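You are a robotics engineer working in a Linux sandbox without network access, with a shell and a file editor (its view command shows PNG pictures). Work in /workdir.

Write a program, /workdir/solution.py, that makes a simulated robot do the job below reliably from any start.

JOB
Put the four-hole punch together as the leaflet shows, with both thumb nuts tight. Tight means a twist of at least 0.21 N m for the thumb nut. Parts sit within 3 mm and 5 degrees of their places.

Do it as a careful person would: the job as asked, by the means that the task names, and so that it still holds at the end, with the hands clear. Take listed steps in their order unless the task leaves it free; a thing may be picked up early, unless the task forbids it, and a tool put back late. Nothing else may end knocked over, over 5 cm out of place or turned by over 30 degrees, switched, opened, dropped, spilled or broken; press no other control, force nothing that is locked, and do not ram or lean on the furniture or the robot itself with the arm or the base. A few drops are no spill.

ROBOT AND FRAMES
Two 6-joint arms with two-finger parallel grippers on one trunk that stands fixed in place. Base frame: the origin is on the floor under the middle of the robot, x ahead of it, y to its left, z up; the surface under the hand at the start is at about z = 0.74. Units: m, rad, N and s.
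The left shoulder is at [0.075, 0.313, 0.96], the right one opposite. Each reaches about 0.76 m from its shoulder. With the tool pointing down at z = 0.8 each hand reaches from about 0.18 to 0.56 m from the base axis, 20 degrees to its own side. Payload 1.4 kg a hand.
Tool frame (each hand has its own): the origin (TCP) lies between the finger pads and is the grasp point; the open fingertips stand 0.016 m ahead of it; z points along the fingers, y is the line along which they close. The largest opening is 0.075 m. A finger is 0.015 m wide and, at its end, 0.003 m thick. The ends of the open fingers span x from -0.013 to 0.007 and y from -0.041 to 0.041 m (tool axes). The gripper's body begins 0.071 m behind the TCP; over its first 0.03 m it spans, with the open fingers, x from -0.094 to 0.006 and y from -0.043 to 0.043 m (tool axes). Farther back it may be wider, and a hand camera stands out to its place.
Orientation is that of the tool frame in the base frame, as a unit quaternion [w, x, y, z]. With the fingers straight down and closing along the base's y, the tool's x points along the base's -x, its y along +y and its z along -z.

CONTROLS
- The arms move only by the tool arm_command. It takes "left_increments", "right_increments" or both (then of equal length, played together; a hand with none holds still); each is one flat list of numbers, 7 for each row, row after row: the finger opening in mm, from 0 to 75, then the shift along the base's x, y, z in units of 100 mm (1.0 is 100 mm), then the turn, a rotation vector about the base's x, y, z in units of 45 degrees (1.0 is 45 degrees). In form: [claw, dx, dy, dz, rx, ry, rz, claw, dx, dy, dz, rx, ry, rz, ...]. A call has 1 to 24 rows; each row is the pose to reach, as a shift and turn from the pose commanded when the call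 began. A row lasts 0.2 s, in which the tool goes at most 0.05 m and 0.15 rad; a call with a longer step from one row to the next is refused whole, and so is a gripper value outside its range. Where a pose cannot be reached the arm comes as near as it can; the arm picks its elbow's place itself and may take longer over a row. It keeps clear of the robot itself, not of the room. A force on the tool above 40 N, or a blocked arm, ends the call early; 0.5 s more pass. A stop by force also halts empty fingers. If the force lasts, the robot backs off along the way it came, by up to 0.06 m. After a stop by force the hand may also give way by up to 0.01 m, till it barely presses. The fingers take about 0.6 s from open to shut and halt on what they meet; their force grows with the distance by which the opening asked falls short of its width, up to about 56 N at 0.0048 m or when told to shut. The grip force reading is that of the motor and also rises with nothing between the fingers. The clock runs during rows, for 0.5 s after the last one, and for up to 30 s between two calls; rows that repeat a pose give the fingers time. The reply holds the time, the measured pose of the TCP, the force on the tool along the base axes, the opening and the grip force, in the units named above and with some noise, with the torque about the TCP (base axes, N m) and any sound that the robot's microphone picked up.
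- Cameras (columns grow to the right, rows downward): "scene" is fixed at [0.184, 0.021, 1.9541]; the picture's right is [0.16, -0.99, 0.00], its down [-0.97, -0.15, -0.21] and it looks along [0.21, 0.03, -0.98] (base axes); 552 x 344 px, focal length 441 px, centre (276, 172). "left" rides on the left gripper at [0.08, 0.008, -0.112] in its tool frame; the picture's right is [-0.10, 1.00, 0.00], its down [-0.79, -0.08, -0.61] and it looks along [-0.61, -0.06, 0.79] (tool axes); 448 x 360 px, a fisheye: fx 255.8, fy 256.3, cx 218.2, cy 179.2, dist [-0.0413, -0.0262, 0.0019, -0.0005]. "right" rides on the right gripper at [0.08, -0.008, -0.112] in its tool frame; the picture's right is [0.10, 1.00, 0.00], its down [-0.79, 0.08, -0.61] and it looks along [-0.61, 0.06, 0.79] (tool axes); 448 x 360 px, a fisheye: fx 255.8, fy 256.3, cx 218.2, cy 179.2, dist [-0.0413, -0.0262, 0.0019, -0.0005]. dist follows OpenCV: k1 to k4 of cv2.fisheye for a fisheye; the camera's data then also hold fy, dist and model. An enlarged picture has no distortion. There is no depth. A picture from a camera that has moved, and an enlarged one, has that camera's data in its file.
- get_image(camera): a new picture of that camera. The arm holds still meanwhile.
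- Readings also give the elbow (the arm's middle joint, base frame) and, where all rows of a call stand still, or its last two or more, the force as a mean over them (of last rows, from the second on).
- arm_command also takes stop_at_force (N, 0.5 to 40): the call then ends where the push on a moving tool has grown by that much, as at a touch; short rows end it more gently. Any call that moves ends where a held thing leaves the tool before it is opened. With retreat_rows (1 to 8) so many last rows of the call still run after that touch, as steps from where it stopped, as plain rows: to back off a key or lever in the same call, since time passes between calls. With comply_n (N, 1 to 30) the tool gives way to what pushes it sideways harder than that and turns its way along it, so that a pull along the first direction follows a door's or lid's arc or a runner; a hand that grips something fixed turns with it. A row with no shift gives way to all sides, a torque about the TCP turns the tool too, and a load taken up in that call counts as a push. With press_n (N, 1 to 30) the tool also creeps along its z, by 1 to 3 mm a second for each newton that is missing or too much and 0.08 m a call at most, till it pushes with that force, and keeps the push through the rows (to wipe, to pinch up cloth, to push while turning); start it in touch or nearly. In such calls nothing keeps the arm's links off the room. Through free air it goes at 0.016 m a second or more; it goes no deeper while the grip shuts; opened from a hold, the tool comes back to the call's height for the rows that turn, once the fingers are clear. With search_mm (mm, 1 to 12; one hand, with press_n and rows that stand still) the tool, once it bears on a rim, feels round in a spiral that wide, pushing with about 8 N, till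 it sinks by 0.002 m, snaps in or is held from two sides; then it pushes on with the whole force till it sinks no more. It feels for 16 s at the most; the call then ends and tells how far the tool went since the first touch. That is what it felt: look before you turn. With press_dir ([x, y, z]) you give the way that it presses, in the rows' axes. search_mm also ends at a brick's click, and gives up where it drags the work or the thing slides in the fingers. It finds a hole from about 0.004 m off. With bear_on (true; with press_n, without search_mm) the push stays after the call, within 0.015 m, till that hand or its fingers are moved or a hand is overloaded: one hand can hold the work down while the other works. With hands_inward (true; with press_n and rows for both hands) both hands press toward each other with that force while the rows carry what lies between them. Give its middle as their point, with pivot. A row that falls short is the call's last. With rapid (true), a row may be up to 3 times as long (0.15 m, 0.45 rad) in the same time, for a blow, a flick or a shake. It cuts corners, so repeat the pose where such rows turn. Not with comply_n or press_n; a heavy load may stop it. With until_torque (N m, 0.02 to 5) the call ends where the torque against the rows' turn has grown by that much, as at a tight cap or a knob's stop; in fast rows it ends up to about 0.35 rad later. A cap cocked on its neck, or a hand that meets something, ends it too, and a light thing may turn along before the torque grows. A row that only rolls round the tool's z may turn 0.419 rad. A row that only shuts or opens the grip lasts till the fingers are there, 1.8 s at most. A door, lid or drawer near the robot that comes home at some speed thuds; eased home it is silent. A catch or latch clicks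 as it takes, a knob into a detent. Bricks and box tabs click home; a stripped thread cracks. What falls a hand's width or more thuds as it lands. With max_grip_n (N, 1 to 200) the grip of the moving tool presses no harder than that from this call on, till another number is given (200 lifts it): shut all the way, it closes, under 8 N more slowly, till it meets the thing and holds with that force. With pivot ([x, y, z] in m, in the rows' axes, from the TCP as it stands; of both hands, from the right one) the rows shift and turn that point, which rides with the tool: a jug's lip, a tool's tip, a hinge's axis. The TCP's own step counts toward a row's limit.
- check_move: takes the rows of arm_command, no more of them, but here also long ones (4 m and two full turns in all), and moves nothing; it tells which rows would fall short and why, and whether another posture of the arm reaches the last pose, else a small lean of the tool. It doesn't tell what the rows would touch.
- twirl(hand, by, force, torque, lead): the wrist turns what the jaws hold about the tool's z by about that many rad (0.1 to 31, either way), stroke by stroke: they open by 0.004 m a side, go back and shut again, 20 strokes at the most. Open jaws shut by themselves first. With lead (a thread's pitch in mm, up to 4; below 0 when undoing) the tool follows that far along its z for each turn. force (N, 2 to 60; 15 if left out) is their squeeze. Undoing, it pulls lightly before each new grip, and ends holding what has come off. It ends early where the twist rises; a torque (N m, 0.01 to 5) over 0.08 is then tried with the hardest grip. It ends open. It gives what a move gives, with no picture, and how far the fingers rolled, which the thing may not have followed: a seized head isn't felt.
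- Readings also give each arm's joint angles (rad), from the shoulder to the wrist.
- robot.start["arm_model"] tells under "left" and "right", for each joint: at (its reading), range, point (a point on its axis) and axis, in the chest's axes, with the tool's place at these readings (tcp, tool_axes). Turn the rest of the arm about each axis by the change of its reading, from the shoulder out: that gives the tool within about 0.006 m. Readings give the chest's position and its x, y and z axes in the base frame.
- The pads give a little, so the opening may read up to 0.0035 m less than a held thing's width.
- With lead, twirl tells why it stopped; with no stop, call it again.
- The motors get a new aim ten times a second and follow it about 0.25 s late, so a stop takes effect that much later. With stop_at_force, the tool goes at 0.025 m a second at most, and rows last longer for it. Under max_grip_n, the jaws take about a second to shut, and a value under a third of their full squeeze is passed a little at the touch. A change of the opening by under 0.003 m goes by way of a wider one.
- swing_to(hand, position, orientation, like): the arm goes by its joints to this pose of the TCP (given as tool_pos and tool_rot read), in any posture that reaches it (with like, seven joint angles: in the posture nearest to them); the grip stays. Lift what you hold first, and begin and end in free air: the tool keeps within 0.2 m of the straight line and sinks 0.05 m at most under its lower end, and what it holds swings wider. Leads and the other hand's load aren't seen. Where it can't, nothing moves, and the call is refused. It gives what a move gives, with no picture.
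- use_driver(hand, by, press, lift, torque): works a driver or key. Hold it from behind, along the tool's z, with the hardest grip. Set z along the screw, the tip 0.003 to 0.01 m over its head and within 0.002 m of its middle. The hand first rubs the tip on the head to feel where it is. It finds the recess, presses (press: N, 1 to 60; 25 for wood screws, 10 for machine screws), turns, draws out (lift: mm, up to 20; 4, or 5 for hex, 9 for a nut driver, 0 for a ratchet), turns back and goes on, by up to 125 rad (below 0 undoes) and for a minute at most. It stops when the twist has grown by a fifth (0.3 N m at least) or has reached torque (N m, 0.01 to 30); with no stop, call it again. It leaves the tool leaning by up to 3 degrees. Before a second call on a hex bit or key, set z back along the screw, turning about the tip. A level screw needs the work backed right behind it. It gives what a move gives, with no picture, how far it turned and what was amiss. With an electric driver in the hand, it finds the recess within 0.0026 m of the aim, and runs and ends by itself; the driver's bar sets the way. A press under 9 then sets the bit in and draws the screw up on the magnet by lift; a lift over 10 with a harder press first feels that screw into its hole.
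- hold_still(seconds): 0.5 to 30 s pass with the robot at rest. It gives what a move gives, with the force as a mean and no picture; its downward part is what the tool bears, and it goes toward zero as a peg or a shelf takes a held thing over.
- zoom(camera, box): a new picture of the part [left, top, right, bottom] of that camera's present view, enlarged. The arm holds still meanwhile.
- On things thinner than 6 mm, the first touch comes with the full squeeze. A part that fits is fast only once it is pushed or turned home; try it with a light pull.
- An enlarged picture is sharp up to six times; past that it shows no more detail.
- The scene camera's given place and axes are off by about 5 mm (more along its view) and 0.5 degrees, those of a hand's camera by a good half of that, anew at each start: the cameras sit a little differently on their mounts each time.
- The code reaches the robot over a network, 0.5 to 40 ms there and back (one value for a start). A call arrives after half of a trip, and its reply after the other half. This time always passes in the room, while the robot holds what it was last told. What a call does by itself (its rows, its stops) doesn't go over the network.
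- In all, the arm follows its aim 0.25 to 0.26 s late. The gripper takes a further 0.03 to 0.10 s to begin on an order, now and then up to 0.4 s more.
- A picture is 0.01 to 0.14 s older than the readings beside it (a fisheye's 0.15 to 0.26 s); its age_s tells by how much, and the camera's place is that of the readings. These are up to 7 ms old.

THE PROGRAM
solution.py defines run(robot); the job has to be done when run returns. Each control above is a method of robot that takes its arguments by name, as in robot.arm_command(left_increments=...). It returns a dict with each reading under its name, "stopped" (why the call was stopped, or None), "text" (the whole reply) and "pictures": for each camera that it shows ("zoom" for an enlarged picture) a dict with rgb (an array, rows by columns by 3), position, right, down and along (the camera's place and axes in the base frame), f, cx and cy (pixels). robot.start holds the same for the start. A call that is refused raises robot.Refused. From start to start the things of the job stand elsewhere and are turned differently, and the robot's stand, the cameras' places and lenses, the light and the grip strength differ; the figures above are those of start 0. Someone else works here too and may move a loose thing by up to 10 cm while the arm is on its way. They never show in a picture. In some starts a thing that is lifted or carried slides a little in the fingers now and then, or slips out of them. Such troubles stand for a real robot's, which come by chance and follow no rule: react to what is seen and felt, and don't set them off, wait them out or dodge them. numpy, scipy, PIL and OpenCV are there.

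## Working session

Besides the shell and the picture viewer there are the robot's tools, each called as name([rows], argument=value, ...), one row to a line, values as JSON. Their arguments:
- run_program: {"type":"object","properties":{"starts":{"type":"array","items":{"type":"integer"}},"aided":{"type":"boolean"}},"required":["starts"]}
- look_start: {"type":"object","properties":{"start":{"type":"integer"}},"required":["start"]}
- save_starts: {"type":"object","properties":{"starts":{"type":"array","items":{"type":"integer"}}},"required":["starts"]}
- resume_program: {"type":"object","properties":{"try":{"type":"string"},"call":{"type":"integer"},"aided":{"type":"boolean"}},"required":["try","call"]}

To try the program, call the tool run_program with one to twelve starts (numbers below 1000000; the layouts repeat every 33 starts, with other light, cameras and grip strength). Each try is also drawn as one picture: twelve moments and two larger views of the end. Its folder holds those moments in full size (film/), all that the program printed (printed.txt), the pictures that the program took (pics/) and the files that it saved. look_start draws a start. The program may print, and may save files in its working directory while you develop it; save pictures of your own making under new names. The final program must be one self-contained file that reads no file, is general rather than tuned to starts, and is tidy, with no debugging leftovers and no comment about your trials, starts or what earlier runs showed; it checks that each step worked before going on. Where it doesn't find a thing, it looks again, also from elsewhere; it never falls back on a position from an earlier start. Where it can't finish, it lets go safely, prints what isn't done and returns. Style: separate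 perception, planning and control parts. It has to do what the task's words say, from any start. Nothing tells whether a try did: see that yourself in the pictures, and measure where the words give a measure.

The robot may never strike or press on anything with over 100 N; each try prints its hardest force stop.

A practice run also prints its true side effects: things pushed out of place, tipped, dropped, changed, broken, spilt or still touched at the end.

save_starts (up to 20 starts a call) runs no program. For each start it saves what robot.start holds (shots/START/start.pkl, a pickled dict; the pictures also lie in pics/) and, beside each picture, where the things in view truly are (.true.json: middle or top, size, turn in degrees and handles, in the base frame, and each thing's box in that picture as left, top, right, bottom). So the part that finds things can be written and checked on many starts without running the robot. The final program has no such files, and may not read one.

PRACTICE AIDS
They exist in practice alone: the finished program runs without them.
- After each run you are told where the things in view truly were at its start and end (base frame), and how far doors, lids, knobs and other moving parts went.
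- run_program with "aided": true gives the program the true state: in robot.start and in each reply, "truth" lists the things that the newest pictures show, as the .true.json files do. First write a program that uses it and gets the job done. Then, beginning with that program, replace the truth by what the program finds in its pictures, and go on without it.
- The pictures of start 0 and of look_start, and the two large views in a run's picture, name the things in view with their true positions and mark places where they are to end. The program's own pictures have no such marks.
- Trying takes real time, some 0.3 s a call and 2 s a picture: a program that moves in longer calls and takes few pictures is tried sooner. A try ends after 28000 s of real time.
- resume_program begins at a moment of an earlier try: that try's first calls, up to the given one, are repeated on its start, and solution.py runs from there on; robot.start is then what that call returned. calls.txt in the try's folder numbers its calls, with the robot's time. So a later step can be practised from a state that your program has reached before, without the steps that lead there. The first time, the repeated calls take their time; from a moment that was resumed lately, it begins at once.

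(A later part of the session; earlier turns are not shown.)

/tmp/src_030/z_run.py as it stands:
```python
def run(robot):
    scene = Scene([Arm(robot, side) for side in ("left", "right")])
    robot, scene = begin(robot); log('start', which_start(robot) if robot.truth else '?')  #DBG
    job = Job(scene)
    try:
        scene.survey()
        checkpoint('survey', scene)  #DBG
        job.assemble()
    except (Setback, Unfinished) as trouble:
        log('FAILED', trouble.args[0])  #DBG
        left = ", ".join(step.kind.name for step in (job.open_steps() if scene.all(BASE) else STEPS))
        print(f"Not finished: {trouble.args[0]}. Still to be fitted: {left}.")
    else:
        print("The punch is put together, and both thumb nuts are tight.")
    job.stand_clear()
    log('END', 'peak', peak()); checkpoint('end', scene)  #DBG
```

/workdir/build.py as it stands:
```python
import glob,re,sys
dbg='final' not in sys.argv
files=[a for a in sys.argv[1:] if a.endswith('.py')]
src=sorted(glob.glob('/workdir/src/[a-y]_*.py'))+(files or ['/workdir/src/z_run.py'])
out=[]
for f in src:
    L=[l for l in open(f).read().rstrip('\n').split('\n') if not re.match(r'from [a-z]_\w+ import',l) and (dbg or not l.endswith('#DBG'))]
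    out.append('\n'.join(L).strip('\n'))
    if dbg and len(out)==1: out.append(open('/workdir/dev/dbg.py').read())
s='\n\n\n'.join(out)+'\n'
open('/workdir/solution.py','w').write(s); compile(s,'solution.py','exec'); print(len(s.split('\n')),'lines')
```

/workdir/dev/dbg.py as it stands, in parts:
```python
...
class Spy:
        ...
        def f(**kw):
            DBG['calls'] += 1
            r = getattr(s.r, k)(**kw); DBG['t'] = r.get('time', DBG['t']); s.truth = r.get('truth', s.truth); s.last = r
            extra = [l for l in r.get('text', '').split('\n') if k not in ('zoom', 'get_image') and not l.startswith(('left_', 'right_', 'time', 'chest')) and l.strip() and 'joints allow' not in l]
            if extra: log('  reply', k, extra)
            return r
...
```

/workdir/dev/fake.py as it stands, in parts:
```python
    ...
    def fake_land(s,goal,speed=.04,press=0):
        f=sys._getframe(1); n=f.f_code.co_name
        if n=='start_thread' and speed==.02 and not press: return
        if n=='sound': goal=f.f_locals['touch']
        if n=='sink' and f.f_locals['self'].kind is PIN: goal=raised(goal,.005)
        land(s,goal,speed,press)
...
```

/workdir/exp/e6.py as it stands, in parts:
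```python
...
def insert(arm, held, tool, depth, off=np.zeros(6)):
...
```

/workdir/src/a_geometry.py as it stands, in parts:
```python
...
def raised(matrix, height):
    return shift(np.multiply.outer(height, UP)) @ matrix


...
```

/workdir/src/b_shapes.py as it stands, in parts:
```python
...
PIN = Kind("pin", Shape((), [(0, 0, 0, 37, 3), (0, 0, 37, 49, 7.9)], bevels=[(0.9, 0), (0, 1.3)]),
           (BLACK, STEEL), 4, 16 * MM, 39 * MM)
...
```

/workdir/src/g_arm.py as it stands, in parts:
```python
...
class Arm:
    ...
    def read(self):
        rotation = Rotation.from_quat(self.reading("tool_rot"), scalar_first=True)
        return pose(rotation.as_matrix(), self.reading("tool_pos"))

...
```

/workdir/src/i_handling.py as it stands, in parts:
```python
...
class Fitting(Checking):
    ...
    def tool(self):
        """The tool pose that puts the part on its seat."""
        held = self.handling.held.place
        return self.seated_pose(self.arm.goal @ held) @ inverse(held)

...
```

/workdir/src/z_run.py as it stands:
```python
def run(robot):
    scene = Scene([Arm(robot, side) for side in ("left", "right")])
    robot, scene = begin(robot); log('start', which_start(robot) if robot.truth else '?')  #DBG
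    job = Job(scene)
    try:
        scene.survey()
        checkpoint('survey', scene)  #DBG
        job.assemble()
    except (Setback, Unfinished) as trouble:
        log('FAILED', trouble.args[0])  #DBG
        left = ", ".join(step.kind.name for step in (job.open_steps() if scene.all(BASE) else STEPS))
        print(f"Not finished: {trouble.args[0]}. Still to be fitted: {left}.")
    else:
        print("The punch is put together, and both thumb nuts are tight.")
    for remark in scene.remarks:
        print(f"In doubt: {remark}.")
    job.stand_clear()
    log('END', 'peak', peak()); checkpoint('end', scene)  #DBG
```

```bash
cd /workdir && grep -E "PICK|SEATED|SETBACK|DOUBT" /tmp/w/log.txt | head -70; grep -n -A25 "PICK pin" /tmp/w/log.txt | head -50
```

```text
    0    1  108 PICK die left [302.3 420.9 748.5] tilt 0 cost 0.8 pitch 0 elbow 1.94 final
   36    2  131 SEATED die
   36    2  131 PICK die left [290.  475.3 750.8] tilt 0 cost 0.9 pitch 0 elbow 1.84 final
   69    2  154 SEATED die
   69    3  154 PICK die left [385.4 386.7 753.5] tilt 0 cost 1.5 pitch 0 elbow 1.61 final
  107    3  178 SEATED die
  107    3  178 PICK die left [590.1 119.1 748.3] tilt 0 cost 3.7 pitch 23 elbow 0.77 final
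  138    3  201 SEATED die
  138    3  201 PICK paper bed left [456.6 290.5 749.2] tilt 0 cost 1.2 pitch 8 elbow 1.48 final
  188    4  234 SEATED paper bed
  188    4  234 PICK collar left [385.3 495.1 746.7] tilt 0 cost 2.0 pitch 0 elbow 1.47 final
  225    5  256 SEATED collar
  225    5  256 PICK collar left [688.5 506.  745.7] tilt 0 cost 10.5 pitch 45 elbow 0.56 final
  264    5  279 SEATED collar
  270    5  281 PICK guide bar right [ 469.  -181.6  748. ] tilt 0 cost 4.8 pitch 30 elbow 1.72 final
  313    6  309 SEATED guide bar
  319    6  310 PICK thumb nut left [340.5  85.1 747.3] tilt 0 cost 0.8 pitch 0 elbow 1.55 final
  390    7  348 SEATED thumb nut
  394    7  349 PICK thumb nut right [ 437.8 -285.9  746. ] tilt 0 cost 1.8 pitch 0 elbow 1.51 final
  466    7  388 SEATED thumb nut
  471    8  389 PICK spring left [475.3 346.3 753.8] tilt 0 cost 0.9 pitch 0 elbow 1.29 final
  506    8  412 SEATED spring
  506    9  412 PICK spring left [524.3 505.4 752.7] tilt 0 cost 1.5 pitch 0 elbow 0.78 final
  542    9  435 SEATED spring
  542    9  435 PICK spring left [593.9 160.4 753.1] tilt 0 cost 2.8 pitch 22 elbow 0.84 final
  572   10  458 SEATED spring
  572   10  458 PICK spring left [640.5 115.3 753.2] tilt 0 cost 5.3 pitch 30 elbow 0.50 final
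  603   10  481 SEATED spring
  609   14  483 PICK pin right [ 492.8 -468.4  765.4] tilt 0 cost 1.9 pitch 15 elbow 1.12 final
  641   14  502 SETBACK the pin finds no spring to rest on
  711   22  577 PICK pin left [350.    0.  764.5] tilt 0 cost 1.0 pitch 0 elbow 1.31 final
  748   22  602 SEATED pin
  752   26  603 PICK pin right [ 484.  -282.9  755.7] tilt 59 cost 10.8 pitch 7 elbow 1.14 final
  786   26  623 SETBACK the pin finds no spring to rest on
  853   33  694 PICK pin left [350.   -0.  764.5] tilt 0 cost 1.2 pitch 0 elbow 1.31 final
  883   33  713 SETBACK the pin finds no spring to rest on
  945   40  783 PICK pin left [350.   -0.  764.5] tilt 0 cost 1.2 pitch 0 elbow 1.31 final
  975   41  802 SETBACK the pin finds no spring to rest on
 1037   48  872 PICK pin left [350.   -0.  764.5] tilt 0 cost 1.2 pitch 0 elbow 1.31 final
 1067   48  891 SETBACK the pin finds no spring to rest on
 1129   55  961 PICK pin left [350.   -0.  764.5] tilt 0 cost 1.2 pitch 0 elbow 1.31 final
 1159   55  980 SETBACK the pin finds no spring to rest on
 1221   62 1050 PICK pin left [350.   -0.  764.5] tilt 0 cost 1.2 pitch 0 elbow 1.31 final
 1251   63 1069 SETBACK the pin finds no spring to rest on
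 1312   70 1139 PICK pin left [350.   -0.  764.5] tilt 0 cost 1.2 pitch 0 elbow 1.31 final
 1342   70 1158 SETBACK the pin finds no spring to rest on
 1404   77 1228 PICK pin left [350.   -0.  764.5] tilt 0 cost 1.2 pitch 0 elbow 1.31 final
 1434   77 1247 SETBACK the pin finds no spring to rest on
 1496   84 1317 PICK pin left [350.   -0.  764.5] tilt 0 cost 1.2 pitch 0 elbow 1.31 final
 1526   85 1336 SETBACK the pin finds no spring to rest on
 1588   92 1406 PICK pin left [350.   -0.  764.5] tilt 0 cost 1.2 pitch 0 elbow 1.31 final
 1618   92 1425 SETBACK the pin finds no spring to rest on
 1680   99 1495 PICK pin left [350.   -0.  764.5] tilt 0 cost 1.2 pitch 0 elbow 1.31 final
 1710   99 1514 SETBACK the pin finds no spring to rest on
 1771  106 1584 PICK pin left [350.   -0.  764.5] tilt 0 cost 1.2 pitch 0 elbow 1.31 final
 1801  106 1603 SETBACK the pin finds no spring to rest on
 1863  113 1673 PICK pin left [350.   -0.  764.5] tilt 0 cost 1.2 pitch 0 elbow 1.31 final
 1893  114 1692 SETBACK the pin finds no spring to rest on
 1955  121 1762 PICK pin left [350.   -0.  764.5] tilt 0 cost 1.2 pitch 0 elbow 1.31 final
 1985  121 1781 SETBACK the pin finds no spring to rest on
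 2047  128 1851 PICK pin left [350.   -0.  764.5] tilt 0 cost 1.2 pitch 0 elbow 1.31 final
 2077  128 1870 SETBACK the pin finds no spring to rest on
220:  609   14  483 PICK pin right [ 492.8 -468.4  765.4] tilt 0 cost 1.9 pitch 15 elbow 1.12 final
221-  614   14  487  delta [0. 0. 0. 0. 0. 0.] truth [ 491. -465.  764.] tilt 0 yaw 92.0 err [ 1.8 -3.4  1.4]
222-  621   14  490  closed 0.015 0.0 miss [ 0.  0. -0. -0.  0. -0.]
223-  622   14  492  held [ 5.9  0.  31. ] [0. 0. 0. 0. 0. 0.] 0.90 truth [ 491. -465.  764.] tilt 0 yaw 92.0 err [ 1.8 -3.4 31.4]
224-  626   14  494  held [ 5.9  0.  31. ] [0. 0. 0. 0. 0. 0.] 0.90 truth [ 482. -279.  755.] tilt 57 yaw 164.0 err [ -2.9 206.2 108.5]
225-  626   14  495  ref 0.90 300 [0. 0. 0. 0. 0. 0.] sd [4.2 4.7 2.9 0.5 0.4 1.2]
226-  629   14  497   gap [14. 14.] [-0.   0.  -0.  10.5 18.2 14. ] [0.3, 1.0, 0.6]
227-  631   14  498   sound [-0. -0.] ray [ 41.9  19.9 -88.6] slide [-0.4 -0.2]
228-  636   14  499   settled [ 0.  0. -0. -0.  0. 43.]
229-  637   14  500   gap [30. 30.] [ 0.  0. -0. -0.  0. 30.] [0.3, 1.0, 0.6]
230-  639   14  501   gap [2.3 2.3] [ 0.2  4.9  0.  -1.2  0.1  2.3] [0.3, 1.0, 0.6]
231-  641   14  502   gap [-5.7 -5.7] [ 0.2  4.9  0.  -2.1  0.1 -5.7] [0.3, 1.0, 0.6]
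232-  641   14  502 SETBACK the pin finds no spring to rest on
233-  643   14  504  held [ 5.9  0.  31. ] [0. 0. 0. 0. 0. 0.] 0.90 truth [ 482. -279.  755.] tilt 57 yaw 164.0 err [ -4.1 205.6 106.2]
234-  646   14  506  held [ 5.9  0.  31. ] [0. 0. 0. 0. 0. 0.] 0.90 truth [ 482. -279.  755.] tilt 57 yaw 164.0 err [-132.   279.    34.5]
235-  695   15  561 spot base 0.35 [256. 496.] 0
236-  695   17  561 punch fits ['0.90', '0.90', '0.90'] [0. 0. 0. 0. 0. 0.]
237-  697   17  563  ref 0.90 300 [0. 0. 0. 0. 0. 0.] sd [3.9 4.7 7.1 1.  0.4 0.6]
238-  699   17  565  ref 0.90 300 [0. 0. 0. 0. 0. 0.] sd [3.5 4.9 3.9 0.8 0.3 0.7]
239-  699   17  565  done spring 118 2 0.90 [0. 0. 0. 0. 0. 0.] True truth [594. 162. 753.] tilt 0 yaw 103.0 err [-115.7    5.2   53. ]
240-  701   17  567  ref 0.90 300 [0. 0. 0. 0. 0. 0.] sd [4.5 4.7 4.9 0.7 0.5 0.7]
241-  703   17  569  ref 0.90 300 [0. 0. 0. 0. 0. 0.] sd [4.4 4.8 6.6 0.8 0.7 0.7]
242-  703   17  569  done spring 121 2 0.90 [0. 0. 0. 0. 0. 0.] True truth [594. 162. 753.] tilt 0 yaw 103.0 err [-115.4  -74.8   53. ]
243-  705   18  571  ref 0.90 300 [0. 0. 0. 0. 0. 0.] sd [4.2 4.7 6.4 0.6 0.5 0.6]
244-  707   18  573  ref 0.90 300 [0. 0. 0. 0. 0. 0.] sd [4.4 4.9 4.4 0.8 1.1 0.9]
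245-  707   18  573  done spring 124 2 0.90 [0. 0. 0. 0. 0. 0.] True truth [594. 162. 753.] tilt 0 yaw 103.0 err [-115.2 -154.8   53. ]
--
249:  711   22  577 PICK pin left [350.    0.  764.5] tilt 0 cost 1.0 pitch 0 elbow 1.31 final
250-  715   22  581  delta [0. 0. 0. 0. 0. 0.] truth [ 482. -279.  755.] tilt 57 yaw 164.0 err [-132.   279.     9.5]
251-  722   22  584  closed 0.015 0.0 miss [ 0.  0. -0. -0.  0. -0.]
252-  724   22  586  held [-0.   0.  30.5] [0. 0. 0. 0. 0. 0.] 0.90 truth [ 482. -279.  755.] tilt 57 yaw 164.0 err [-132.   279.    39.5]
253-  726   22  588  held [-0.   0.  30.5] [0. 0. 0. 0. 0. 0.] 0.90 truth [ 482. -279.  755.] tilt 57 yaw 164.0 err [ -3.7 446.2 108.5]
254-  726   22  589  ref 0.90 300 [0. 0. 0. 0. 0. 0.] sd [4.6 4.6 2.8 0.3 0.4 1.1]
255-  730   22  591   gap [14. 14.] [ -0.   -0.    0.  -19.2  -8.5  14. ] [-0.7, 0.3, 0.7]
256-  731   22  592   sound [0. 0.] ray [ 19.3  38.4 -90.3] slide [-0.2 -0.3]
257-  736   22  593   settled [-0. -0.  0.  0. -0. 43.]
258-  738   22  594   gap [30. 30.] [-0. -0.  0.  0. -0. 30.] [-0.7, 0.3, 0.7]
259-  740   22  595   gap [2.5 2.5] [ 4.7 -1.2 -0.1  0.2  1.1  2.5] [-0.7, 0.3, 0.7]
260-  741   22  596   gap [-5.5 -5.5] [ 4.6 -1.2 -0.1  0.4  2.  -5.5] [-0.7, 0.3, 0.7]
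261-  745   22  600  ref 0.90 300 [0. 0. 0. 0. 0. 0.] sd [4.6 4.8 6.6 0.7 0.6 1.2]
262-  748   22  602  ref 0.90 300 [0. 0. 0. 0. 0. 0.] sd [3.9 4.7 7.  1.1 0.4 0.7]
263-  748   22  602  done pin 134 2 0.90 [0. 0. 0. 0. 0. 0.] True truth [ 482. -279.  755.] tilt 57 yaw 164.0 err [ -3.8 445.8  51.5]
264-  748   22  602 SEATED pin
265:  752   26  603 PICK pin right [ 484.  -282.9  755.7] tilt 59 cost 10.8 pitch 7 elbow 1.14 final
266-  760   26  608  delta [0. 0. 0. 0. 0. 0.] truth [ 482. -279.  755.] tilt 57 yaw 164.0 err [ 2.  -3.9  0.7]
267-  766   26  611  closed 0.015 0.0 miss [-0.  0.  0. -0. -0. -0.]
268-  768   26  613  held [16.2 -0.  26.5] [0. 0. 0. 0. 0. 0.] 0.90 truth [ 482. -279.  755.] tilt 57 yaw 164.0 err [ 2.  -3.9 30.7]
269-  772   26  615  held [16.2 -0.  26.5] [0. 0. 0. 0. 0. 0.] 0.90 truth [ 482. -279.  755.] tilt 57 yaw 164.0 err [ -2.9 206.2 108.5]
270-  772   26  616  ref 0.90 300 [0. 0. 0. 0. 0. 0.] sd [4.9 5.  9.1 2.3 2.5 2.1]
271-  775   26  618   gap [14. 14.] [-0.   0.   0.  10.5 18.2 14. ] [0.3, 1.0, 0.6]
```

```bash
cd /workdir && python3 - <<'E'
import sys; sys.path.insert(0,'dev')
s=open('dev/fake.py').read()
s=s.replace("if n=='sink' and f.f_locals['self'].kind is PIN: goal=raised(goal,.005)","if n=='sink': goal=raised(goal,max(0,(f.f_locals['self'].tool()-goal)[2,3]))")
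open('dev/fake.py','w').write(s)
E
(time OMP_NUM_THREADS=1 timeout 550 python3 dev/fake.py 030_start0 2>&1 | tail -20); grep -E "PICK|SEATED|SETBACK|DOUBT" /tmp/w/log.txt | tail -12; sed -n 1,200p src/e_vclose.py
```

```text
882.6000000000012 652 27.974805814
  609   14  483 PICK pin right [ 492.8 -468.4  765.4] tilt 0 cost 1.9 pitch 15 elbow 1.12 final
  648   15  509 SEATED pin
  648   18  509 PICK pin right [ 484.  -282.9  755.7] tilt 59 cost 10.8 pitch 7 elbow 1.14 final
  687   19  535 SEATED pin
  687   22  535 PICK pin right [ 560.3 -398.   749.7] tilt 72 cost 31.6 pitch 49 elbow 0.52 relay
  723   24  553 PICK pin left [334.  140.  746.4] tilt 82 cost 10.6 pitch 31 elbow 1.89 final
  762   25  579 SEATED pin
  767   26  580 PICK pin right [ 664.1 -400.9  763.6] tilt 180 cost 35.9 pitch 52 elbow 1.11 relay
  797   27  597 PICK pin right [334.  -70.  746.4] tilt 82 cost 10.8 pitch 30 elbow 1.61 final
  838   27  623 SEATED pin
  838   27  623 PICK handle bar right [ 480.  -243.1  750. ] tilt 0 cost 6.3 pitch 38 elbow 1.91 final
  878   28  651 SEATED handle bar
from e_scene import *  #DBG


# =============================================================================
# Perception: close looks
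# =============================================================================

def with_new_axis(thing, fitted):
    """The pose of a small part moved onto a fitted one, without spinning it about its axis."""
    axis, fitted = thing.place[:3, 2], Thing(thing.kind, fitted)
    rotation = rotation_onto(axis, fitted.place[:3, 2])
    return shift(fitted.bulk) @ pose(rotation) @ shift(-thing.bulk) @ thing.place


def small_part_closely(views, thing, others):
    """The pose of a loose small part, as the last of some close views shows it; None if it isn't there."""
    inspection = Inspection(views, others, [thing.corners[:, 2].min() - MM])
    freedom = 0.15 if abs(thing.place[2, 2]) < 0.99 else 0.01
    guess = inspection.with_axis(thing.kind, thing.place[:3, 2], thing.bulk)
    guess = guess and inspection.polish(guess, freedom)
    if guess: log(' close %.0f c%.2f e%.2f' % (guess.evidence, guess.colour, guess.edges), np.array(guess.nudges).ravel())  #DBG
    if not (guess and guess.clear):
        guess = inspection.identify(thing.bulk, [thing.kind])
        if guess and np.linalg.norm(guess.thing.bulk - thing.bulk) > 5 * MM:
            guess = inspection.identify(guess.thing.bulk, [thing.kind])
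        log(' identify', ' | '.join('t%.0f %.0f c%.2f e%.2f' % (np.degrees(g.thing.tilt), g.evidence, g.colour, g.edges) for g in inspection.ranking[:3]))  #DBG
    if guess is None:
        return None
    fit = refine(views[-1:], thing.shape, guess.thing.place, [0.01] * 3 + [0.003, 0.003, 0.001], 2 * MM, others)
    log(' fit %.2f' % fit.share, twist_between(guess.thing.place, fit.place) * 1e3)  #DBG
    return with_new_axis(thing, fit.place)


def bar_closely(views, thing, others):
    """The pose of a loose bar, followed from view to view; None if it isn't there."""
    place, lean = thing.place, 0.01 if thing.tilt < 0.02 else 0.04
    for view, reach in zip(views, (10 * MM, 3 * MM)):
        fit = locate([view], thing.shape, place, [lean, lean, 0.03, reach, reach, 0.003], reach, others, 3 * reach)
        log(' bar %.2f %.0f' % (fit.share, fit.length * 1e3), twist_between(place, fit.place) * 1e3)  #DBG
        if fit.share < 0.55:
            return None
        place = fit.place
    return place


def pose_in_hand(shot, held):
    """Fit a held part, expected at a pose in the tool frame; it may have slid and swung between the pads."""
    hand = Gripper.finger_pieces(shot.opening + 2 * MM) + Gripper.BODY.pieces[:1]
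    views = [View(picture, shot.model.mount, hand=hand) for picture in shot.pictures]
    fit = locate(views, held.shape, held.place, [0.01, 0.05, 0.02, 0.003, 0.001, 0.003], 4 * MM, level=False)
    if fit.share < 0.75:
        slides = np.arange(-6, 7) * 2 * MM
        swings = np.arange(-6, 7) * (0.09 if held.kind.small else 0.025)
        twists = grid([0], swings, [0], slides, [0], slides)
        centred = shift(held.bulk) @ pose(turn(twists[:, :3]), twists[:, 3:]) @ shift(-held.bulk) @ held.place
        scores = edge_scores(views, held.shape, held.place, twist_between(held.place, centred), 2 * MM)
        scores *= 1 - 0.1 * np.square(twists / np.abs(twists).max(0).clip(MM)).sum(1)
        fits = [refine(views, held.shape, place, [0.01, 0.15, 0.02, 0.004, 0.001, 0.004], 2 * MM)
                for place in centred[np.argsort(-scores)[:8]]]
        best = max(fits, key=lambda other: other.share)
        log(' in hand wide %.2f -> %.2f' % (fit.share, best.share), twist_between(held.place, best.place) * 1e3)  #DBG
        fit = best if best.share > fit.share + 0.1 else fit
    show('held', views, [Thing(held.kind, fit.place)], '%.2f' % fit.share)  #DBG
    return fit


def main_axis(thing):
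    """The two ends of a bar, or of a small part's axis."""
    half = [0, 0, thing.shape.height / 2] if thing.kind.small else [STUDS[1] * MM, 0, 0]
    return carry(thing.place, thing.shape.middle + np.outer([-1, 1], half))


def sits_like(part, seated):
    """Whether a part lies as it does on its seat, as nearly as pictures can tell."""
    misses = main_axis(part) - main_axis(seated)
    lean = angle_between(part.place[:3, 2], seated.place[:3, 2])
    return np.abs(misses[:, 2]).max() < 2.7 * MM and np.linalg.norm(misses.mean(0)[:2]) < 3 * MM and lean < 0.12


def on_or_off_seat(views, seated, others, heights):
    """Fit a part that should lie on its seat, but may lean, or stand beside it or at one of some heights over it."""
    shape, seat = seated.shape, seated.place
    spread = [0.1, 0.1, 0.02] + [0.004] * 3
    fit = refine(views, shape, seat, spread, 2 * MM, others)
    if fit.share > 0.72 and sits_like(Thing(seated.kind, fit.place), seated):
        return fit
    if seated.kind.small:
        leans = [np.zeros(3)] + [tilt * about(2, yaw)[:, 0] for tilt in (0.2, 0.45) for yaw in np.arange(8) * np.pi / 4]
        shifts = grid([0], [0], [0], *[np.arange(-5, 6) * 2 * MM] * 2, heights)
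        trials = [(seat @ pose(turn(lean)), shifts) for lean in leans]
    else:
        first, second, across = grid(heights, heights, np.arange(-3, 4) * 2 * MM).T
        twists = np.outer((first - second) / np.ptp(STUDS) / MM, np.eye(6)[1])
        twists[:, 4], twists[:, 5] = across, (first + second) / 2
        trials = [(seat @ pose(about(0, roll)), twists) for roll in (0, -0.15, 0.15)]
    starts = []
    for place, twists in trials:
        scores = edge_scores(views, shape, place, twists, 2 * MM, others)
        starts += [(scores[index], twisted(place, twists[index])) for index in np.argsort(-scores)[:2]]
    starts.sort(key=lambda start: -start[0])
    other = max((refine(views, shape, place, spread, 2 * MM, others) for _, place in starts[:8]),
                key=lambda other: other.share)
    log(' seat wide %.2f -> %.2f' % (fit.share, other.share), twist_between(seat, fit.place) * 1e3, twist_between(seat, other.place) * 1e3)  #DBG
    return other if other.share > fit.share + 0.06 else fit
real	0m28.203s
user	0m27.495s
sys	0m0.552s
```

```bash
cd /workdir && python3 build.py && rm -rf /tmp/src_033 && cp -r src /tmp/src_033
```

```text
3025 lines
```

run_program(starts=[0,5,9,12], aided=true)

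```text
start 0: the program ran to its end; ended at 2691 s after 2709 calls; force stops 0; side effects: none; picture: runs/033_start0/film.png
truly, at the start (base frame, m): punch base middle [0.465, 0.05, 0.773], turned -90.0 degrees; punch die middle [0.292, 0.477, 0.748], turned -42.0 degrees; return spring middle [0.594, 0.162, 0.753], turned 103.0 degrees; punch pin middle [0.56, -0.395, 0.75], turned -21.0 degrees; punch die middle [0.304, 0.423, 0.748], turned -148.0 degrees; return spring middle [0.526, 0.507, 0.753], turned -160.0 degrees; punch pin middle [0.491, -0.465, 0.764], turned 92.0 degrees; punch die middle [0.387, 0.388, 0.754], turned 25.0 degrees; return spring middle [0.477, 0.348, 0.753], turned 77.0 degrees; punch pin middle [0.482, -0.279, 0.755], turned 164.0 degrees; punch die middle [0.59, 0.12, 0.748], turned -156.0 degrees; return spring middle [0.643, 0.116, 0.753], turned -95.0 degrees; punch pin middle [0.662, -0.398, 0.764], turned -124.0 degrees; spacer collar middle [0.387, 0.497, 0.746], turned 69.0 degrees; spacer collar middle [0.69, 0.508, 0.746], turned -1.0 degrees; paper bed middle [0.457, 0.293, 0.749], turned 0.0 degrees
truly, at the end (base frame, m): punch base middle [0.465, 0.05, 0.773], turned -90.0 degrees; punch die middle [0.478, 0.09, 0.759], turned -23.0 degrees; return spring middle [0.478, 0.17, 0.806], turned 140.0 degrees; punch pin middle [0.56, -0.395, 0.75], turned -21.0 degrees; punch die middle [0.478, 0.17, 0.759], turned 97.0 degrees; return spring middle [0.477, 0.009, 0.806], turned -117.0 degrees; punch pin middle [0.491, -0.465, 0.764], turned 92.0 degrees; punch die middle [0.478, 0.01, 0.759], turned 79.0 degrees; return spring middle [0.467, 0.131, 0.803], turned -9.0 degrees; punch pin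 middle [0.482, -0.279, 0.755], turned 164.0 degrees; punch die middle [0.478, -0.07, 0.759], turned -151.0 degrees; punch pin middle [0.662, -0.398, 0.764], turned -124.0 degrees; spacer collar middle [0.478, 0.208, 0.774], turned 3.0 degrees; spacer collar middle [0.478, -0.108, 0.774], turned -79.0 degrees; paper bed middle [0.47, 0.049, 0.767], turned -90.0 degrees; guide bar middle [0.477, 0.049, 0.788], turned 90.0 degrees
Not finished: no spring is within reach. Still to be fitted: spring, pin, handle bar.
In doubt: the thumb nut doesn't sit right.
In doubt: the thumb nut doesn't sit right.

start 5: the program ran to its end; ended at 853 s after 574 calls; force stops 0; side effects: none; picture: runs/033_start5/film.png
truly, at the start (base frame, m): punch base middle [0.443, 0.049, 0.773], turned -95.0 degrees; punch die middle [0.689, 0.256, 0.748], turned 99.0 degrees; return spring middle [0.524, 0.423, 0.759], turned 30.0 degrees; punch pin middle [0.338, -0.37, 0.764], turned 120.0 degrees; punch die middle [0.278, 0.406, 0.748], turned -179.0 degrees; return spring middle [0.458, 0.342, 0.753], turned 37.0 degrees; punch pin middle [0.629, -0.084, 0.764], turned 145.0 degrees; punch die middle [0.669, 0.086, 0.748], turned 55.0 degrees; return spring middle [0.641, 0.431, 0.753], turned 88.0 degrees; punch pin middle [0.422, -0.487, 0.764], turned -66.0 degrees; punch die middle [0.487, 0.575, 0.748], turned 166.0 degrees; return spring middle [0.325, 0.364, 0.753], turned 171.0 degrees; punch pin middle [0.656, -0.339, 0.764], turned -30.0 degrees; spacer collar middle [0.639, 0.367, 0.746], turned -82.0 degrees; spacer collar middle [0.365, 0.541, 0.746], turned -152.0 degrees; paper bed middle [0.48, 0.288, 0.749], turned 0.0 degrees
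truly, at the end (base frame, m): punch base middle [0.443, 0.049, 0.773], turned -95.0 degrees; punch die middle [0.46, 0.087, 0.759], turned 65.0 degrees; return spring middle [0.524, 0.423, 0.759], turned 30.0 degrees; punch pin middle [0.338, -0.37, 0.764], turned 120.0 degrees; punch die middle [0.444, -0.072, 0.759], turned -145.0 degrees; return spring middle [0.458, 0.342, 0.753], turned 37.0 degrees; punch pin middle [0.629, -0.084, 0.764], turned 145.0 degrees; punch die middle [0.452, 0.008, 0.759], turned 40.0 degrees; return spring middle [0.641, 0.431, 0.753], turned 88.0 degrees; punch pin middle [0.422, -0.487, 0.764], turned -66.0 degrees; punch die middle [0.467, 0.168, 0.759], turned 143.0 degrees; return spring middle [0.325, 0.364, 0.753], turned 171.0 degrees; punch pin middle [0.656, -0.339, 0.764], turned -30.0 degrees; spacer collar middle [0.47, 0.206, 0.774], turned -68.0 degrees; paper bed middle [0.45, 0.048, 0.767], turned -95.0 degrees; guide bar middle [0.455, 0.049, 0.788], turned 85.0 degrees
Not finished: a thumb nut doesn't come tight. Still to be fitted: thumb nut, spring, pin, handle bar.

start 9: the program ran to its end; ended at 2848 s after 2589 calls; force stops 0; side effects: none; picture: runs/033_start9/film.png
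truly, at the start (base frame, m): punch base middle [0.465, -0.05, 0.773], turned -90.0 degrees; punch die middle [0.574, -0.068, 0.748], turned -13.0 degrees; return spring middle [0.546, -0.003, 0.753], turned -138.0 degrees; punch pin middle [0.683, -0.395, 0.764], turned -168.0 degrees; punch die middle [0.42, 0.416, 0.748], turned -51.0 degrees; return spring middle [0.553, 0.045, 0.753], turned -133.0 degrees; punch pin middle [0.392, -0.153, 0.764], turned 79.0 degrees; punch die middle [0.613, 0.122, 0.748], turned 113.0 degrees; return spring middle [0.523, 0.386, 0.753], turned 119.0 degrees; punch pin middle [0.412, -0.565, 0.764], turned -118.0 degrees; punch die middle [0.69, 0.221, 0.748], turned -143.0 degrees; return spring middle [0.339, 0.332, 0.753], turned 173.0 degrees; punch pin middle [0.446, -0.386, 0.77], turned 173.0 degrees; spacer collar middle [0.466, 0.429, 0.746], turned 75.0 degrees; spacer collar middle [0.293, 0.328, 0.746], turned -51.0 degrees; paper bed middle [0.457, 0.213, 0.749], turned -3.0 degrees
truly, at the end (base frame, m): punch base middle [0.465, -0.05, 0.773], turned -90.0 degrees; punch die middle [0.478, -0.17, 0.759], turned -31.0 degrees; return spring middle [0.478, -0.171, 0.807], turned 149.0 degrees; punch pin middle [0.683, -0.395, 0.764], turned -168.0 degrees; punch die middle [0.478, 0.07, 0.759], turned -129.0 degrees; return spring middle [0.477, -0.089, 0.806], turned -55.0 degrees; punch pin middle [0.392, -0.153, 0.764], turned 79.0 degrees; return spring middle [0.479, -0.009, 0.806], turned 62.0 degrees; punch pin middle [0.412, -0.565, 0.764], turned -118.0 degrees; return spring middle [0.477, 0.071, 0.806], turned -133.0 degrees; punch pin middle [0.445, -0.389, 0.77], turned 173.0 degrees; spacer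 collar middle [0.478, -0.208, 0.774], turned -4.0 degrees; spacer collar middle [0.478, 0.108, 0.774], turned -10.0 degrees; paper bed middle [0.471, -0.051, 0.767], turned -90.0 degrees; guide bar middle [0.478, -0.05, 0.788], turned 90.0 degrees; press bar middle [0.5, -0.342, 0.751], turned 2.0 degrees
Not finished: no spring is within reach. Still to be fitted: spring, pin, handle bar.
In doubt: the thumb nut doesn't sit right.

start 12: the program ran to its end; ended at 4430 s after 3962 calls; force stops 0; side effects: none; picture: runs/033_start12/film.png
truly, at the start (base frame, m): punch base middle [0.456, -0.001, 0.773], turned -92.0 degrees; punch die middle [0.376, 0.533, 0.748], turned -15.0 degrees; return spring middle [0.369, 0.466, 0.753], turned -47.0 degrees; punch pin middle [0.565, -0.478, 0.764], turned 82.0 degrees; punch die middle [0.435, 0.34, 0.755], turned 21.0 degrees; return spring middle [0.435, 0.391, 0.759], turned -144.0 degrees; punch pin middle [0.311, -0.502, 0.764], turned -170.0 degrees; punch die middle [0.572, 0.466, 0.748], turned -102.0 degrees; return spring middle [0.646, 0.317, 0.753], turned 81.0 degrees; punch pin middle [0.606, -0.08, 0.764], turned 92.0 degrees; punch die middle [0.605, 0.139, 0.748], turned 3.0 degrees; return spring middle [0.514, 0.3, 0.753], turned 18.0 degrees; punch pin middle [0.604, -0.028, 0.764], turned -87.0 degrees; spacer collar middle [0.631, 0.078, 0.746], turned 41.0 degrees; spacer collar middle [0.293, 0.419, 0.746], turned 64.0 degrees; paper bed middle [0.529, 0.241, 0.749], turned 1.0 degrees
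truly, at the end (base frame, m): punch base middle [0.456, -0.001, 0.773], turned -92.0 degrees; punch die middle [0.47, 0.038, 0.759], turned 60.0 degrees; return spring middle [0.473, 0.119, 0.806], turned 165.0 degrees; punch pin middle [0.565, -0.478, 0.764], turned 82.0 degrees; punch die middle [0.473, 0.118, 0.759], turned -32.0 degrees; return spring middle [0.475, 0.013, 0.803], turned 136.0 degrees; punch pin middle [0.311, -0.502, 0.764], turned -170.0 degrees; punch die middle [0.467, -0.042, 0.759], turned 51.0 degrees; return spring middle [0.47, 0.04, 0.806], turned -24.0 degrees; punch pin middle [0.606, -0.08, 0.764], turned 92.0 degrees; punch die middle [0.465, -0.122, 0.759], turned -49.0 degrees; return spring middle [0.464, -0.121, 0.806], turned 125.0 degrees; punch pin middle [0.604, -0.028, 0.764], turned -87.0 degrees; spacer collar middle [0.464, -0.159, 0.774], turned 32.0 degrees; spacer collar middle [0.475, 0.157, 0.774], turned -52.0 degrees; paper bed middle [0.463, -0.002, 0.767], turned -92.0 degrees
Not finished: no spring is within reach. Still to be fitted: spring, pin, handle bar.
```

```bash
cd /workdir; for s in 0 5 9 12; do echo "=== $s"; grep -E "PICK|SEATED|SETBACK|DOUBT|FAILED|PUNCH MOVED|DESYNC" runs/033_start$s/log.txt | cut -c1-150 | awk '!/SEATED/' | head -60; done
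```

```text
=== 0
   67   41  108 PICK die left [302.8 420.8 748.3] tilt 0 cost 0.8 pitch 0 elbow 1.93 final
  134   42  131 PICK die left [290.  475.3 750.5] tilt 0 cost 0.9 pitch 0 elbow 1.84 final
  184   44  157 PICK die left [385.2 387.  753.9] tilt 0 cost 1.5 pitch 0 elbow 1.61 final
  220   46  180 PICK die left [589.5 118.6 748.5] tilt 0 cost 3.8 pitch 23 elbow 0.76 final
  267   47  206 PICK paper bed left [456.2 290.9 749.2] tilt 0 cost 1.7 pitch 15 elbow 1.66 final
  335   49  245 PICK collar left [384.9 496.4 747.2] tilt 0 cost 2.0 pitch 0 elbow 1.47 final
  388   52  270 PICK collar left [689.1 506.2 745.2] tilt 0 cost 10.5 pitch 45 elbow 0.55 final
  450   54  298 PICK guide bar right [ 469.2 -181.3  748. ] tilt 0 cost 4.7 pitch 30 elbow 1.72 final
  517   56  331 PICK thumb nut left [339.9  84.9 747.8] tilt 0 cost 0.8 pitch 0 elbow 1.54 final
  589   59  375 DOUBT the thumb nut doesn't sit right
  594   60  376 PICK thumb nut right [ 438.4 -286.   746.1] tilt 0 cost 1.9 pitch 0 elbow 1.59 final
  674   63  423 DOUBT the thumb nut doesn't sit right
  681   63  424 PICK spring left [475.3 346.6 755.4] tilt 0 cost 0.9 pitch 0 elbow 1.29 final
  704   64  439 SETBACK the spring finds nothing beside its seat
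  747   69  497 PICK spring left [350.   0. 753.] tilt 0 cost 0.9 pitch 0 elbow 1.33 final
  754   69  501 SETBACK the spring has gone from its place
  788   73  553 PICK spring left [346.4  20.9 751.9] tilt 0 cost 0.9 pitch 0 elbow 1.39 final
  814   73  568 SETBACK the spring finds nothing beside its seat
  858   77  626 PICK spring left [350.  -0. 753.] tilt 0 cost 0.9 pitch 0 elbow 1.33 final
  903   80  652 SETBACK the spring isn't seen on its seat
  983   91  752 PICK spring left [523.2 505.6 754.5] tilt 0 cost 1.3 pitch 0 elbow 0.77 final
 1025   94  777 SETBACK the spring isn't seen on its seat
 1108  109  877 PICK spring left [592.2 161.  755.3] tilt 0 cost 2.1 pitch 7 elbow 0.64 final
 1164  111  906 SETBACK the spring doesn't sit right
 1164  112  906 PICK spring left [479.5 165.2 804.3] tilt 13 cost 1.5 pitch 13 elbow 0.92 final
 1206  115  930 PICK spring left [642.8 114.9 753.2] tilt 0 cost 5.4 pitch 30 elbow 0.51 final
 1254  118  957 SETBACK the spring finds nothing beside its seat
 1296  122 1015 PICK spring left [350.  -0. 753.] tilt 0 cost 1.1 pitch 0 elbow 1.33 final
 1313  122 1022 SETBACK the fingers missed the spring
 1394  135 1126 PICK spring left [323.4  45.5 746.4] tilt 91 cost 60.3 pitch 0 elbow 1.47 rake
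 1419  135 1136 PICK spring left [286.8  28.9 748. ] tilt 92 cost 11.1 pitch 36 elbow 2.21 final
 1471  139 1163 PICK spring left [546.6 182.  746.1] tilt 89 cost 60.8 pitch 0 elbow 0.86 rake
 1492  140 1173 PICK spring left [537.8 139.6 749. ] tilt 86 cost 15.7 pitch 42 elbow 0.96 final
 1502  141 1178 SETBACK the spring has gone from its place
 1584  149 1281 PICK spring left [550.  170.2 747. ] tilt 88 cost 15.7 pitch 28 elbow 0.65 final
 1641  151 1309 SETBACK no spring is within reach
 1709  157 1408 SETBACK no spring is within reach
 1783  164 1508 SETBACK no spring is within reach
 1860  172 1608 SETBACK no spring is within reach
 1934  179 1708 SETBACK no spring is within reach
 2008  185 1808 SETBACK no spring is within reach
 2085  196 1908 SETBACK no spring is within reach
 2161  202 2008 SETBACK no spring is within reach
 2239  212 2108 SETBACK no spring is within reach
 2314  219 2208 SETBACK no spring is within reach
 2388  225 2308 SETBACK no spring is within reach
 2461  231 2408 SETBACK no spring is within reach
 2537  238 2508 SETBACK no spring is within reach
 2610  244 2608 SETBACK no spring is within reach
 2684  250 2708 SETBACK no spring is within reach
 2684  250 2708 FAILED no spring is within reach
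=== 5
   66   28  108 PICK die left [279.4 409.  751.1] tilt 0 cost 0.8 pitch 0 elbow 2.03 final
  104   29  115 SETBACK the fingers missed the die
  136   33  167 PICK die left [491.1 575.3 748.7] tilt 0 cost 1.4 pitch 0 elbow 0.76 final
  178   34  191 PICK die left [690.2 252.9 748.5] tilt 0 cost 6.4 pitch 38 elbow 0.53 final
  225   36  217 PICK die left [668.8  83.7 748.3] tilt 0 cost 8.3 pitch 45 elbow 0.70 final
  262   38  242 PICK die left [284.  337.2 750.5] tilt 89 cost 10.8 pitch 37 elbow 2.41 final
  313   40  268 PICK paper bed left [482.1 287.2 749.2] tilt 0 cost 1.2 pitch 8 elbow 1.26 final
  367   42  301 PICK collar left [368.9 541.8 749. ] tilt 0 cost 2.1 pitch 0 elbow 1.41 final
  418   45  326 PICK collar left [640.6 365.7 745.4] tilt 0 cost 5.6 pitch 30 elbow 0.76 final
  465   46  350 PICK guide bar right [ 478.2 -184.8  748. ] tilt 0 cost 3.0 pitch 23 elbow 1.56 final
  510   48  378 PICK thumb nut right [ 286.  -310.7  746.9] tilt 0 cost 0.8 pitch 0 elbow 2.09 final
  684   51  460 PICK thumb nut right [ 429.1 -366.   752.4] tilt 0 cost 6.4 pitch 8 elbow 1.57 relay
  718   52  477 PICK thumb nut left [326.    6.  746.5] tilt 0 cost 0.9 pitch 0 elbow 1.33 final
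  845   53  570 FAILED a thumb nut doesn't come tight
=== 9
   68   34  108 PICK die left [417.7 417.8 749.4] tilt 0 cost 1.0 pitch 0 elbow 1.52 final
  156   36  135 PICK die right [573.7 -70.2 748.7] tilt 0 cost 2.8 pitch 22 elbow 0.68 final
  198   38  159 PICK die left [611.9 121.9 750.4] tilt 0 cost 3.3 pitch 22 elbow 0.55 final
  271   40  197 PICK die left [690.  220.8 748.5] tilt 0 cost 6.2 pitch 38 elbow 0.67 final
  323   43  225 PICK paper bed left [457.6 212.4 749.2] tilt 0 cost 3.0 pitch 23 elbow 1.78 final
  393   45  264 PICK collar left [291.9 328.8 746.1] tilt 0 cost 2.0 pitch 0 elbow 2.14 final
  432   48  286 PICK collar left [465.7 431.3 746.9] tilt 0 cost 10.0 pitch 45 elbow 2.13 final
  492   49  313 PICK guide bar right [ 493.8 -276.8  748. ] tilt 0 cost 1.5 pitch 8 elbow 1.22 final
  539   52  343 PICK thumb nut right [ 725.4 -330.5  746.3] tilt 0 cost 7.3 pitch 53 elbow 0.76 relay
  568   54  359 PICK thumb nut right [ 320.  -134.   746.5] tilt 0 cost 0.8 pitch 0 elbow 1.75 final
  814   57  467 PICK thumb nut right [ 360.6 -446.5  745.5] tilt 0 cost 7.8 pitch 53 elbow 2.51 relay
  819   58  471 SETBACK the thumb nut lies differently
  824   59  474 PICK thumb nut right [ 363.4 -449.5  749.6] tilt 33 cost 6.9 pitch 5 elbow 1.65 relay
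  856   60  491 PICK thumb nut left [288.  -34.  746.5] tilt 0 cost 1.0 pitch 0 elbow 1.34 final
  921   63  529 DOUBT the thumb nut doesn't sit right
  921   63  529 PICK spring left [339.1 333.5 753.1] tilt 0 cost 1.1 pitch 0 elbow 1.92 final
  971   65  556 PICK spring left [523.2 386.1 752.9] tilt 0 cost 2.1 pitch 15 elbow 1.23 final
 1054   67  597 PICK spring right [546.   -4.5 752.6] tilt 0 cost 3.0 pitch 22 elbow 0.59 final
 1096   70  623 SETBACK the spring doesn't sit right
 1096   70  623 PICK spring right [ 480.7 -170.1  804.9] tilt 15 cost 1.1 pitch 15 elbow 1.08 final
 1102   72  627 SETBACK the spring has gone from its place
 1176   83  729 PICK spring left [553.8  43.7 753.6] tilt 0 cost 4.3 pitch 30 elbow 1.09 final
 1306   85  792 SETBACK the spring finds nothing beside its seat
 1355   89  851 PICK spring right [350.  -0. 753.] tilt 0 cost 1.1 pitch 0 elbow 1.31 final
 1365   90  855 SETBACK the spring has gone from its place
 1450  102  958 PICK spring right [331.4  25.4 752.3] tilt 0 cost 1.1 pitch 0 elbow 1.21 final
 1474  103  973 SETBACK the spring finds nothing beside its seat
 1518  106 1031 PICK spring right [350.  -0. 753.] tilt 0 cost 1.1 pitch 0 elbow 1.29 final
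 1532  107 1038 SETBACK the fingers missed the spring
 1609  128 1140 PICK spring left [324.6  10.3 747. ] tilt 92 cost 60.3 pitch 0 elbow 1.31 rake
 1647  130 1151 PICK spring right [286.5  -5.5 749.5] tilt 91 cost 9.5 pitch 30 elbow 1.85 relay
 1654  132 1155 SETBACK the spring lies differently
 1660  136 1158 PICK spring right [292.3  -9.6 746.1] tilt 89 cost 60.3 pitch 0 elbow 1.36 rake
 1670  137 1162 SETBACK the spring lies differently
 1675  137 1165 PICK spring right [294.4 -11.7 747.4] tilt 88 cost 11.9 pitch 39 elbow 1.60 final
 1715  139 1189 SETBACK no spring is within reach
 1786  152 1288 SETBACK no spring is within reach
 1867  163 1388 SETBACK no spring is within reach
 1947  176 1488 SETBACK no spring is within reach
 2029  191 1588 SETBACK no spring is within reach
 2111  200 1688 SETBACK no spring is within reach
 2192  214 1788 SETBACK no spring is within reach
 2274  227 1888 SETBACK no spring is within reach
 2355  239 1988 SETBACK no spring is within reach
 2436  253 2088 SETBACK no spring is within reach
 2518  263 2188 SETBACK no spring is within reach
 2597  276 2288 SETBACK no spring is within reach
 2678  287 2388 SETBACK no spring is within reach
 2759  297 2488 SETBACK no spring is within reach
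 2837  308 2588 SETBACK no spring is within reach
 2837  308 2588 FAILED no spring is within reach
=== 12
   67   31  108 PICK die left [434.4 344.4 754.5] tilt 0 cost 0.9 pitch 0 elbow 1.47 final
  132   33  131 PICK die left [374.4 539.5 751.2] tilt 0 cost 1.3 pitch 0 elbow 1.39 final
  170   34  154 PICK die left [571.2 469.9 748.1] tilt 0 cost 2.8 pitch 22 elbow 0.92 final
  211   36  179 SETBACK the die isn't seen on its seat
  261   45  231 PICK die left [603.1 143.6 748.8] tilt 0 cost 3.1 pitch 23 elbow 0.64 final
  411   48  306 SETBACK the die isn't seen on its seat
  514   76  408 PICK die right [464.1 -32.2 768.1] tilt 0 cost 1.0 pitch 0 elbow 0.99 final
  565   79  435 SETBACK no die is within reach
  601   94  485 PICK die left [442.3 -16.5 768.7] tilt 104 cost 14.2 pitch 23 elbow 1.13 relay
  645   95  502 PICK die left [332.  140.  749.1] tilt 90 cost 10.8 pitch 38 elbow 1.61 final
  688   98  528 SETBACK the die doesn't sit right
  696   98  530 PICK die right [468.5 -48.  760.4] tilt 1 cost 1.1 pitch 1 elbow 1.12 final
  753  100  558 PICK paper bed left [528.1 244.2 749.2] tilt 0 cost 2.0 pitch 15 elbow 1.18 final
  818  102  593 PICK collar left [291.3 425.1 747.2] tilt 0 cost 2.0 pitch 0 elbow 1.97 final
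  859  103  615 PICK collar left [630.   80.3 746. ] tilt 0 cost 7.6 pitch 38 elbow 0.80 final
  916  104  642 PICK guide bar right [ 460.2 -236.7  748. ] tilt 0 cost 1.6 pitch 8 elbow 1.48 final
  963  106  672 PICK thumb nut right [ 344.5 -169.   746.8] tilt 0 cost 0.7 pitch 0 elbow 1.81 final
 1146  110  760 PICK thumb nut right [ 584.5 -343.3  750.8] tilt 34 cost 6.9 pitch 9 elbow 0.90 relay
 1154  112  764 SETBACK the thumb nut lies differently
 1160  113  767 PICK thumb nut right [ 586.8 -344.2  746. ] tilt 1 cost 11.2 pitch 23 elbow 0.63 relay
 1169  114  772 SETBACK the thumb nut lies differently
 1174  115  775 PICK thumb nut right [ 589.8 -346.5  748.8] tilt 36 cost 8.3 pitch 51 elbow 0.83 relay
 1209  116  794 PICK thumb nut left [340.   70.  746.5] tilt 0 cost 0.9 pitch 0 elbow 1.45 final
 1391  118  880 PICK spring left [368.1 469.4 756.1] tilt 0 cost 1.0 pitch 0 elbow 1.52 final
 1433  121  905 SETBACK the spring doesn't sit right
 1433  121  905 PICK spring left [475.1 121.5 806.4] tilt 11 cost 1.1 pitch 11 elbow 1.29 final
 1441  123  909 SETBACK the spring has gone from its place
 1524  134 1012 PICK spring left [513.5 304.4 753.2] tilt 0 cost 1.2 pitch 0 elbow 1.12 final
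 1538  135 1019 SETBACK the fingers missed the spring
 1573  141 1071 PICK spring left [472.5 123.4 806. ] tilt 0 cost 1.4 pitch 0 elbow 1.22 final
 1626  145 1097 PICK spring left [465.  290.4 752.5] tilt 0 cost 1.4 pitch 0 elbow 1.36 final
 1694  148 1134 SETBACK the spring doesn't sit right
 1694  148 1134 PICK spring left [472.1  40.1 805.7] tilt 16 cost 1.5 pitch 16 elbow 1.17 final
 1701  150 1138 SETBACK the spring has gone from its place
 1786  162 1241 PICK spring left [433.8 395.3 758.2] tilt 0 cost 3.0 pitch 0 elbow 1.44 final
 1828  165 1266 SETBACK the spring isn't seen on its seat
 1908  176 1366 PICK spring left [645.9 319.1 752.3] tilt 0 cost 4.1 pitch 30 elbow 0.76 final
 1947  179 1391 SETBACK the spring isn't seen on its seat
 2032  195 1491 PICK spring left [394.9   3.  747. ] tilt 94 cost 1.7 pitch 5 elbow 1.20 rake
 2042  197 1496 SETBACK the spring lies differently
 2047  202 1499 PICK spring left [397.8   1.5 747.1] tilt 89 cost 2.3 pitch 0 elbow 0.77 rake
 2077  203 1511 PICK spring right [388.9  43.1 747.8] tilt 89 cost 11.6 pitch 37 elbow 1.73 final
 2085  203 1516 SETBACK the spring has gone from its place
 2185  224 1621 PICK spring left [373.2  91.4 746.3] tilt 91 cost 60.3 pitch 0 elbow 1.34 rake
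 2210  225 1632 PICK spring right [335.1  81.9 747.1] tilt 94 cost 11.1 pitch 34 elbow 1.35 final
 2218  227 1637 SETBACK the spring lies differently
 2237  233 1642 PICK spring left [348.7  76.7 746.2] tilt 91 cost 60.3 pitch 0 elbow 1.44 rake
 2262  234 1653 PICK spring right [365.9 105.7 748.9] tilt 97 cost 10.8 pitch 33 elbow 1.14 final
 2286  235 1667 SETBACK the punch isn't seen
 2343  240 1728 PICK spring right [318. -16. 753.] tilt 180 cost 0.9 pitch 0 elbow 1.49 final
 2352  241 1733 SETBACK the spring lies differently
 2357  242 1736 PICK spring right [316.4 -28.2 749. ] tilt 84 cost 11.2 pitch 44 elbow 2.07 final
 2498  244 1801 SETBACK the spring doesn't go into its seat
 2556  249 1861 PICK spring right [330.  -60.  747.4] tilt 90 cost 11.1 pitch 38 elbow 2.32 final
 2563  250 1865 SETBACK the spring lies differently
 2567  250 1868 PICK spring right [336.3 -46.1 751.5] tilt 0 cost 0.9 pitch 0 elbow 1.56 final
 2627  255 1898 PICK spring left [384.3  12.4 747. ] tilt 92 cost 60.5 pitch 0 elbow 1.11 rake
 2634  256 1902 SETBACK the spring lies differently
 2639  256 1905 SETBACK no spring is within reach
 2708  268 2004 PICK spring right [384.2  13.5 747.6] tilt 87 cost 13.7 pitch 35 elbow 1.70 final
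```

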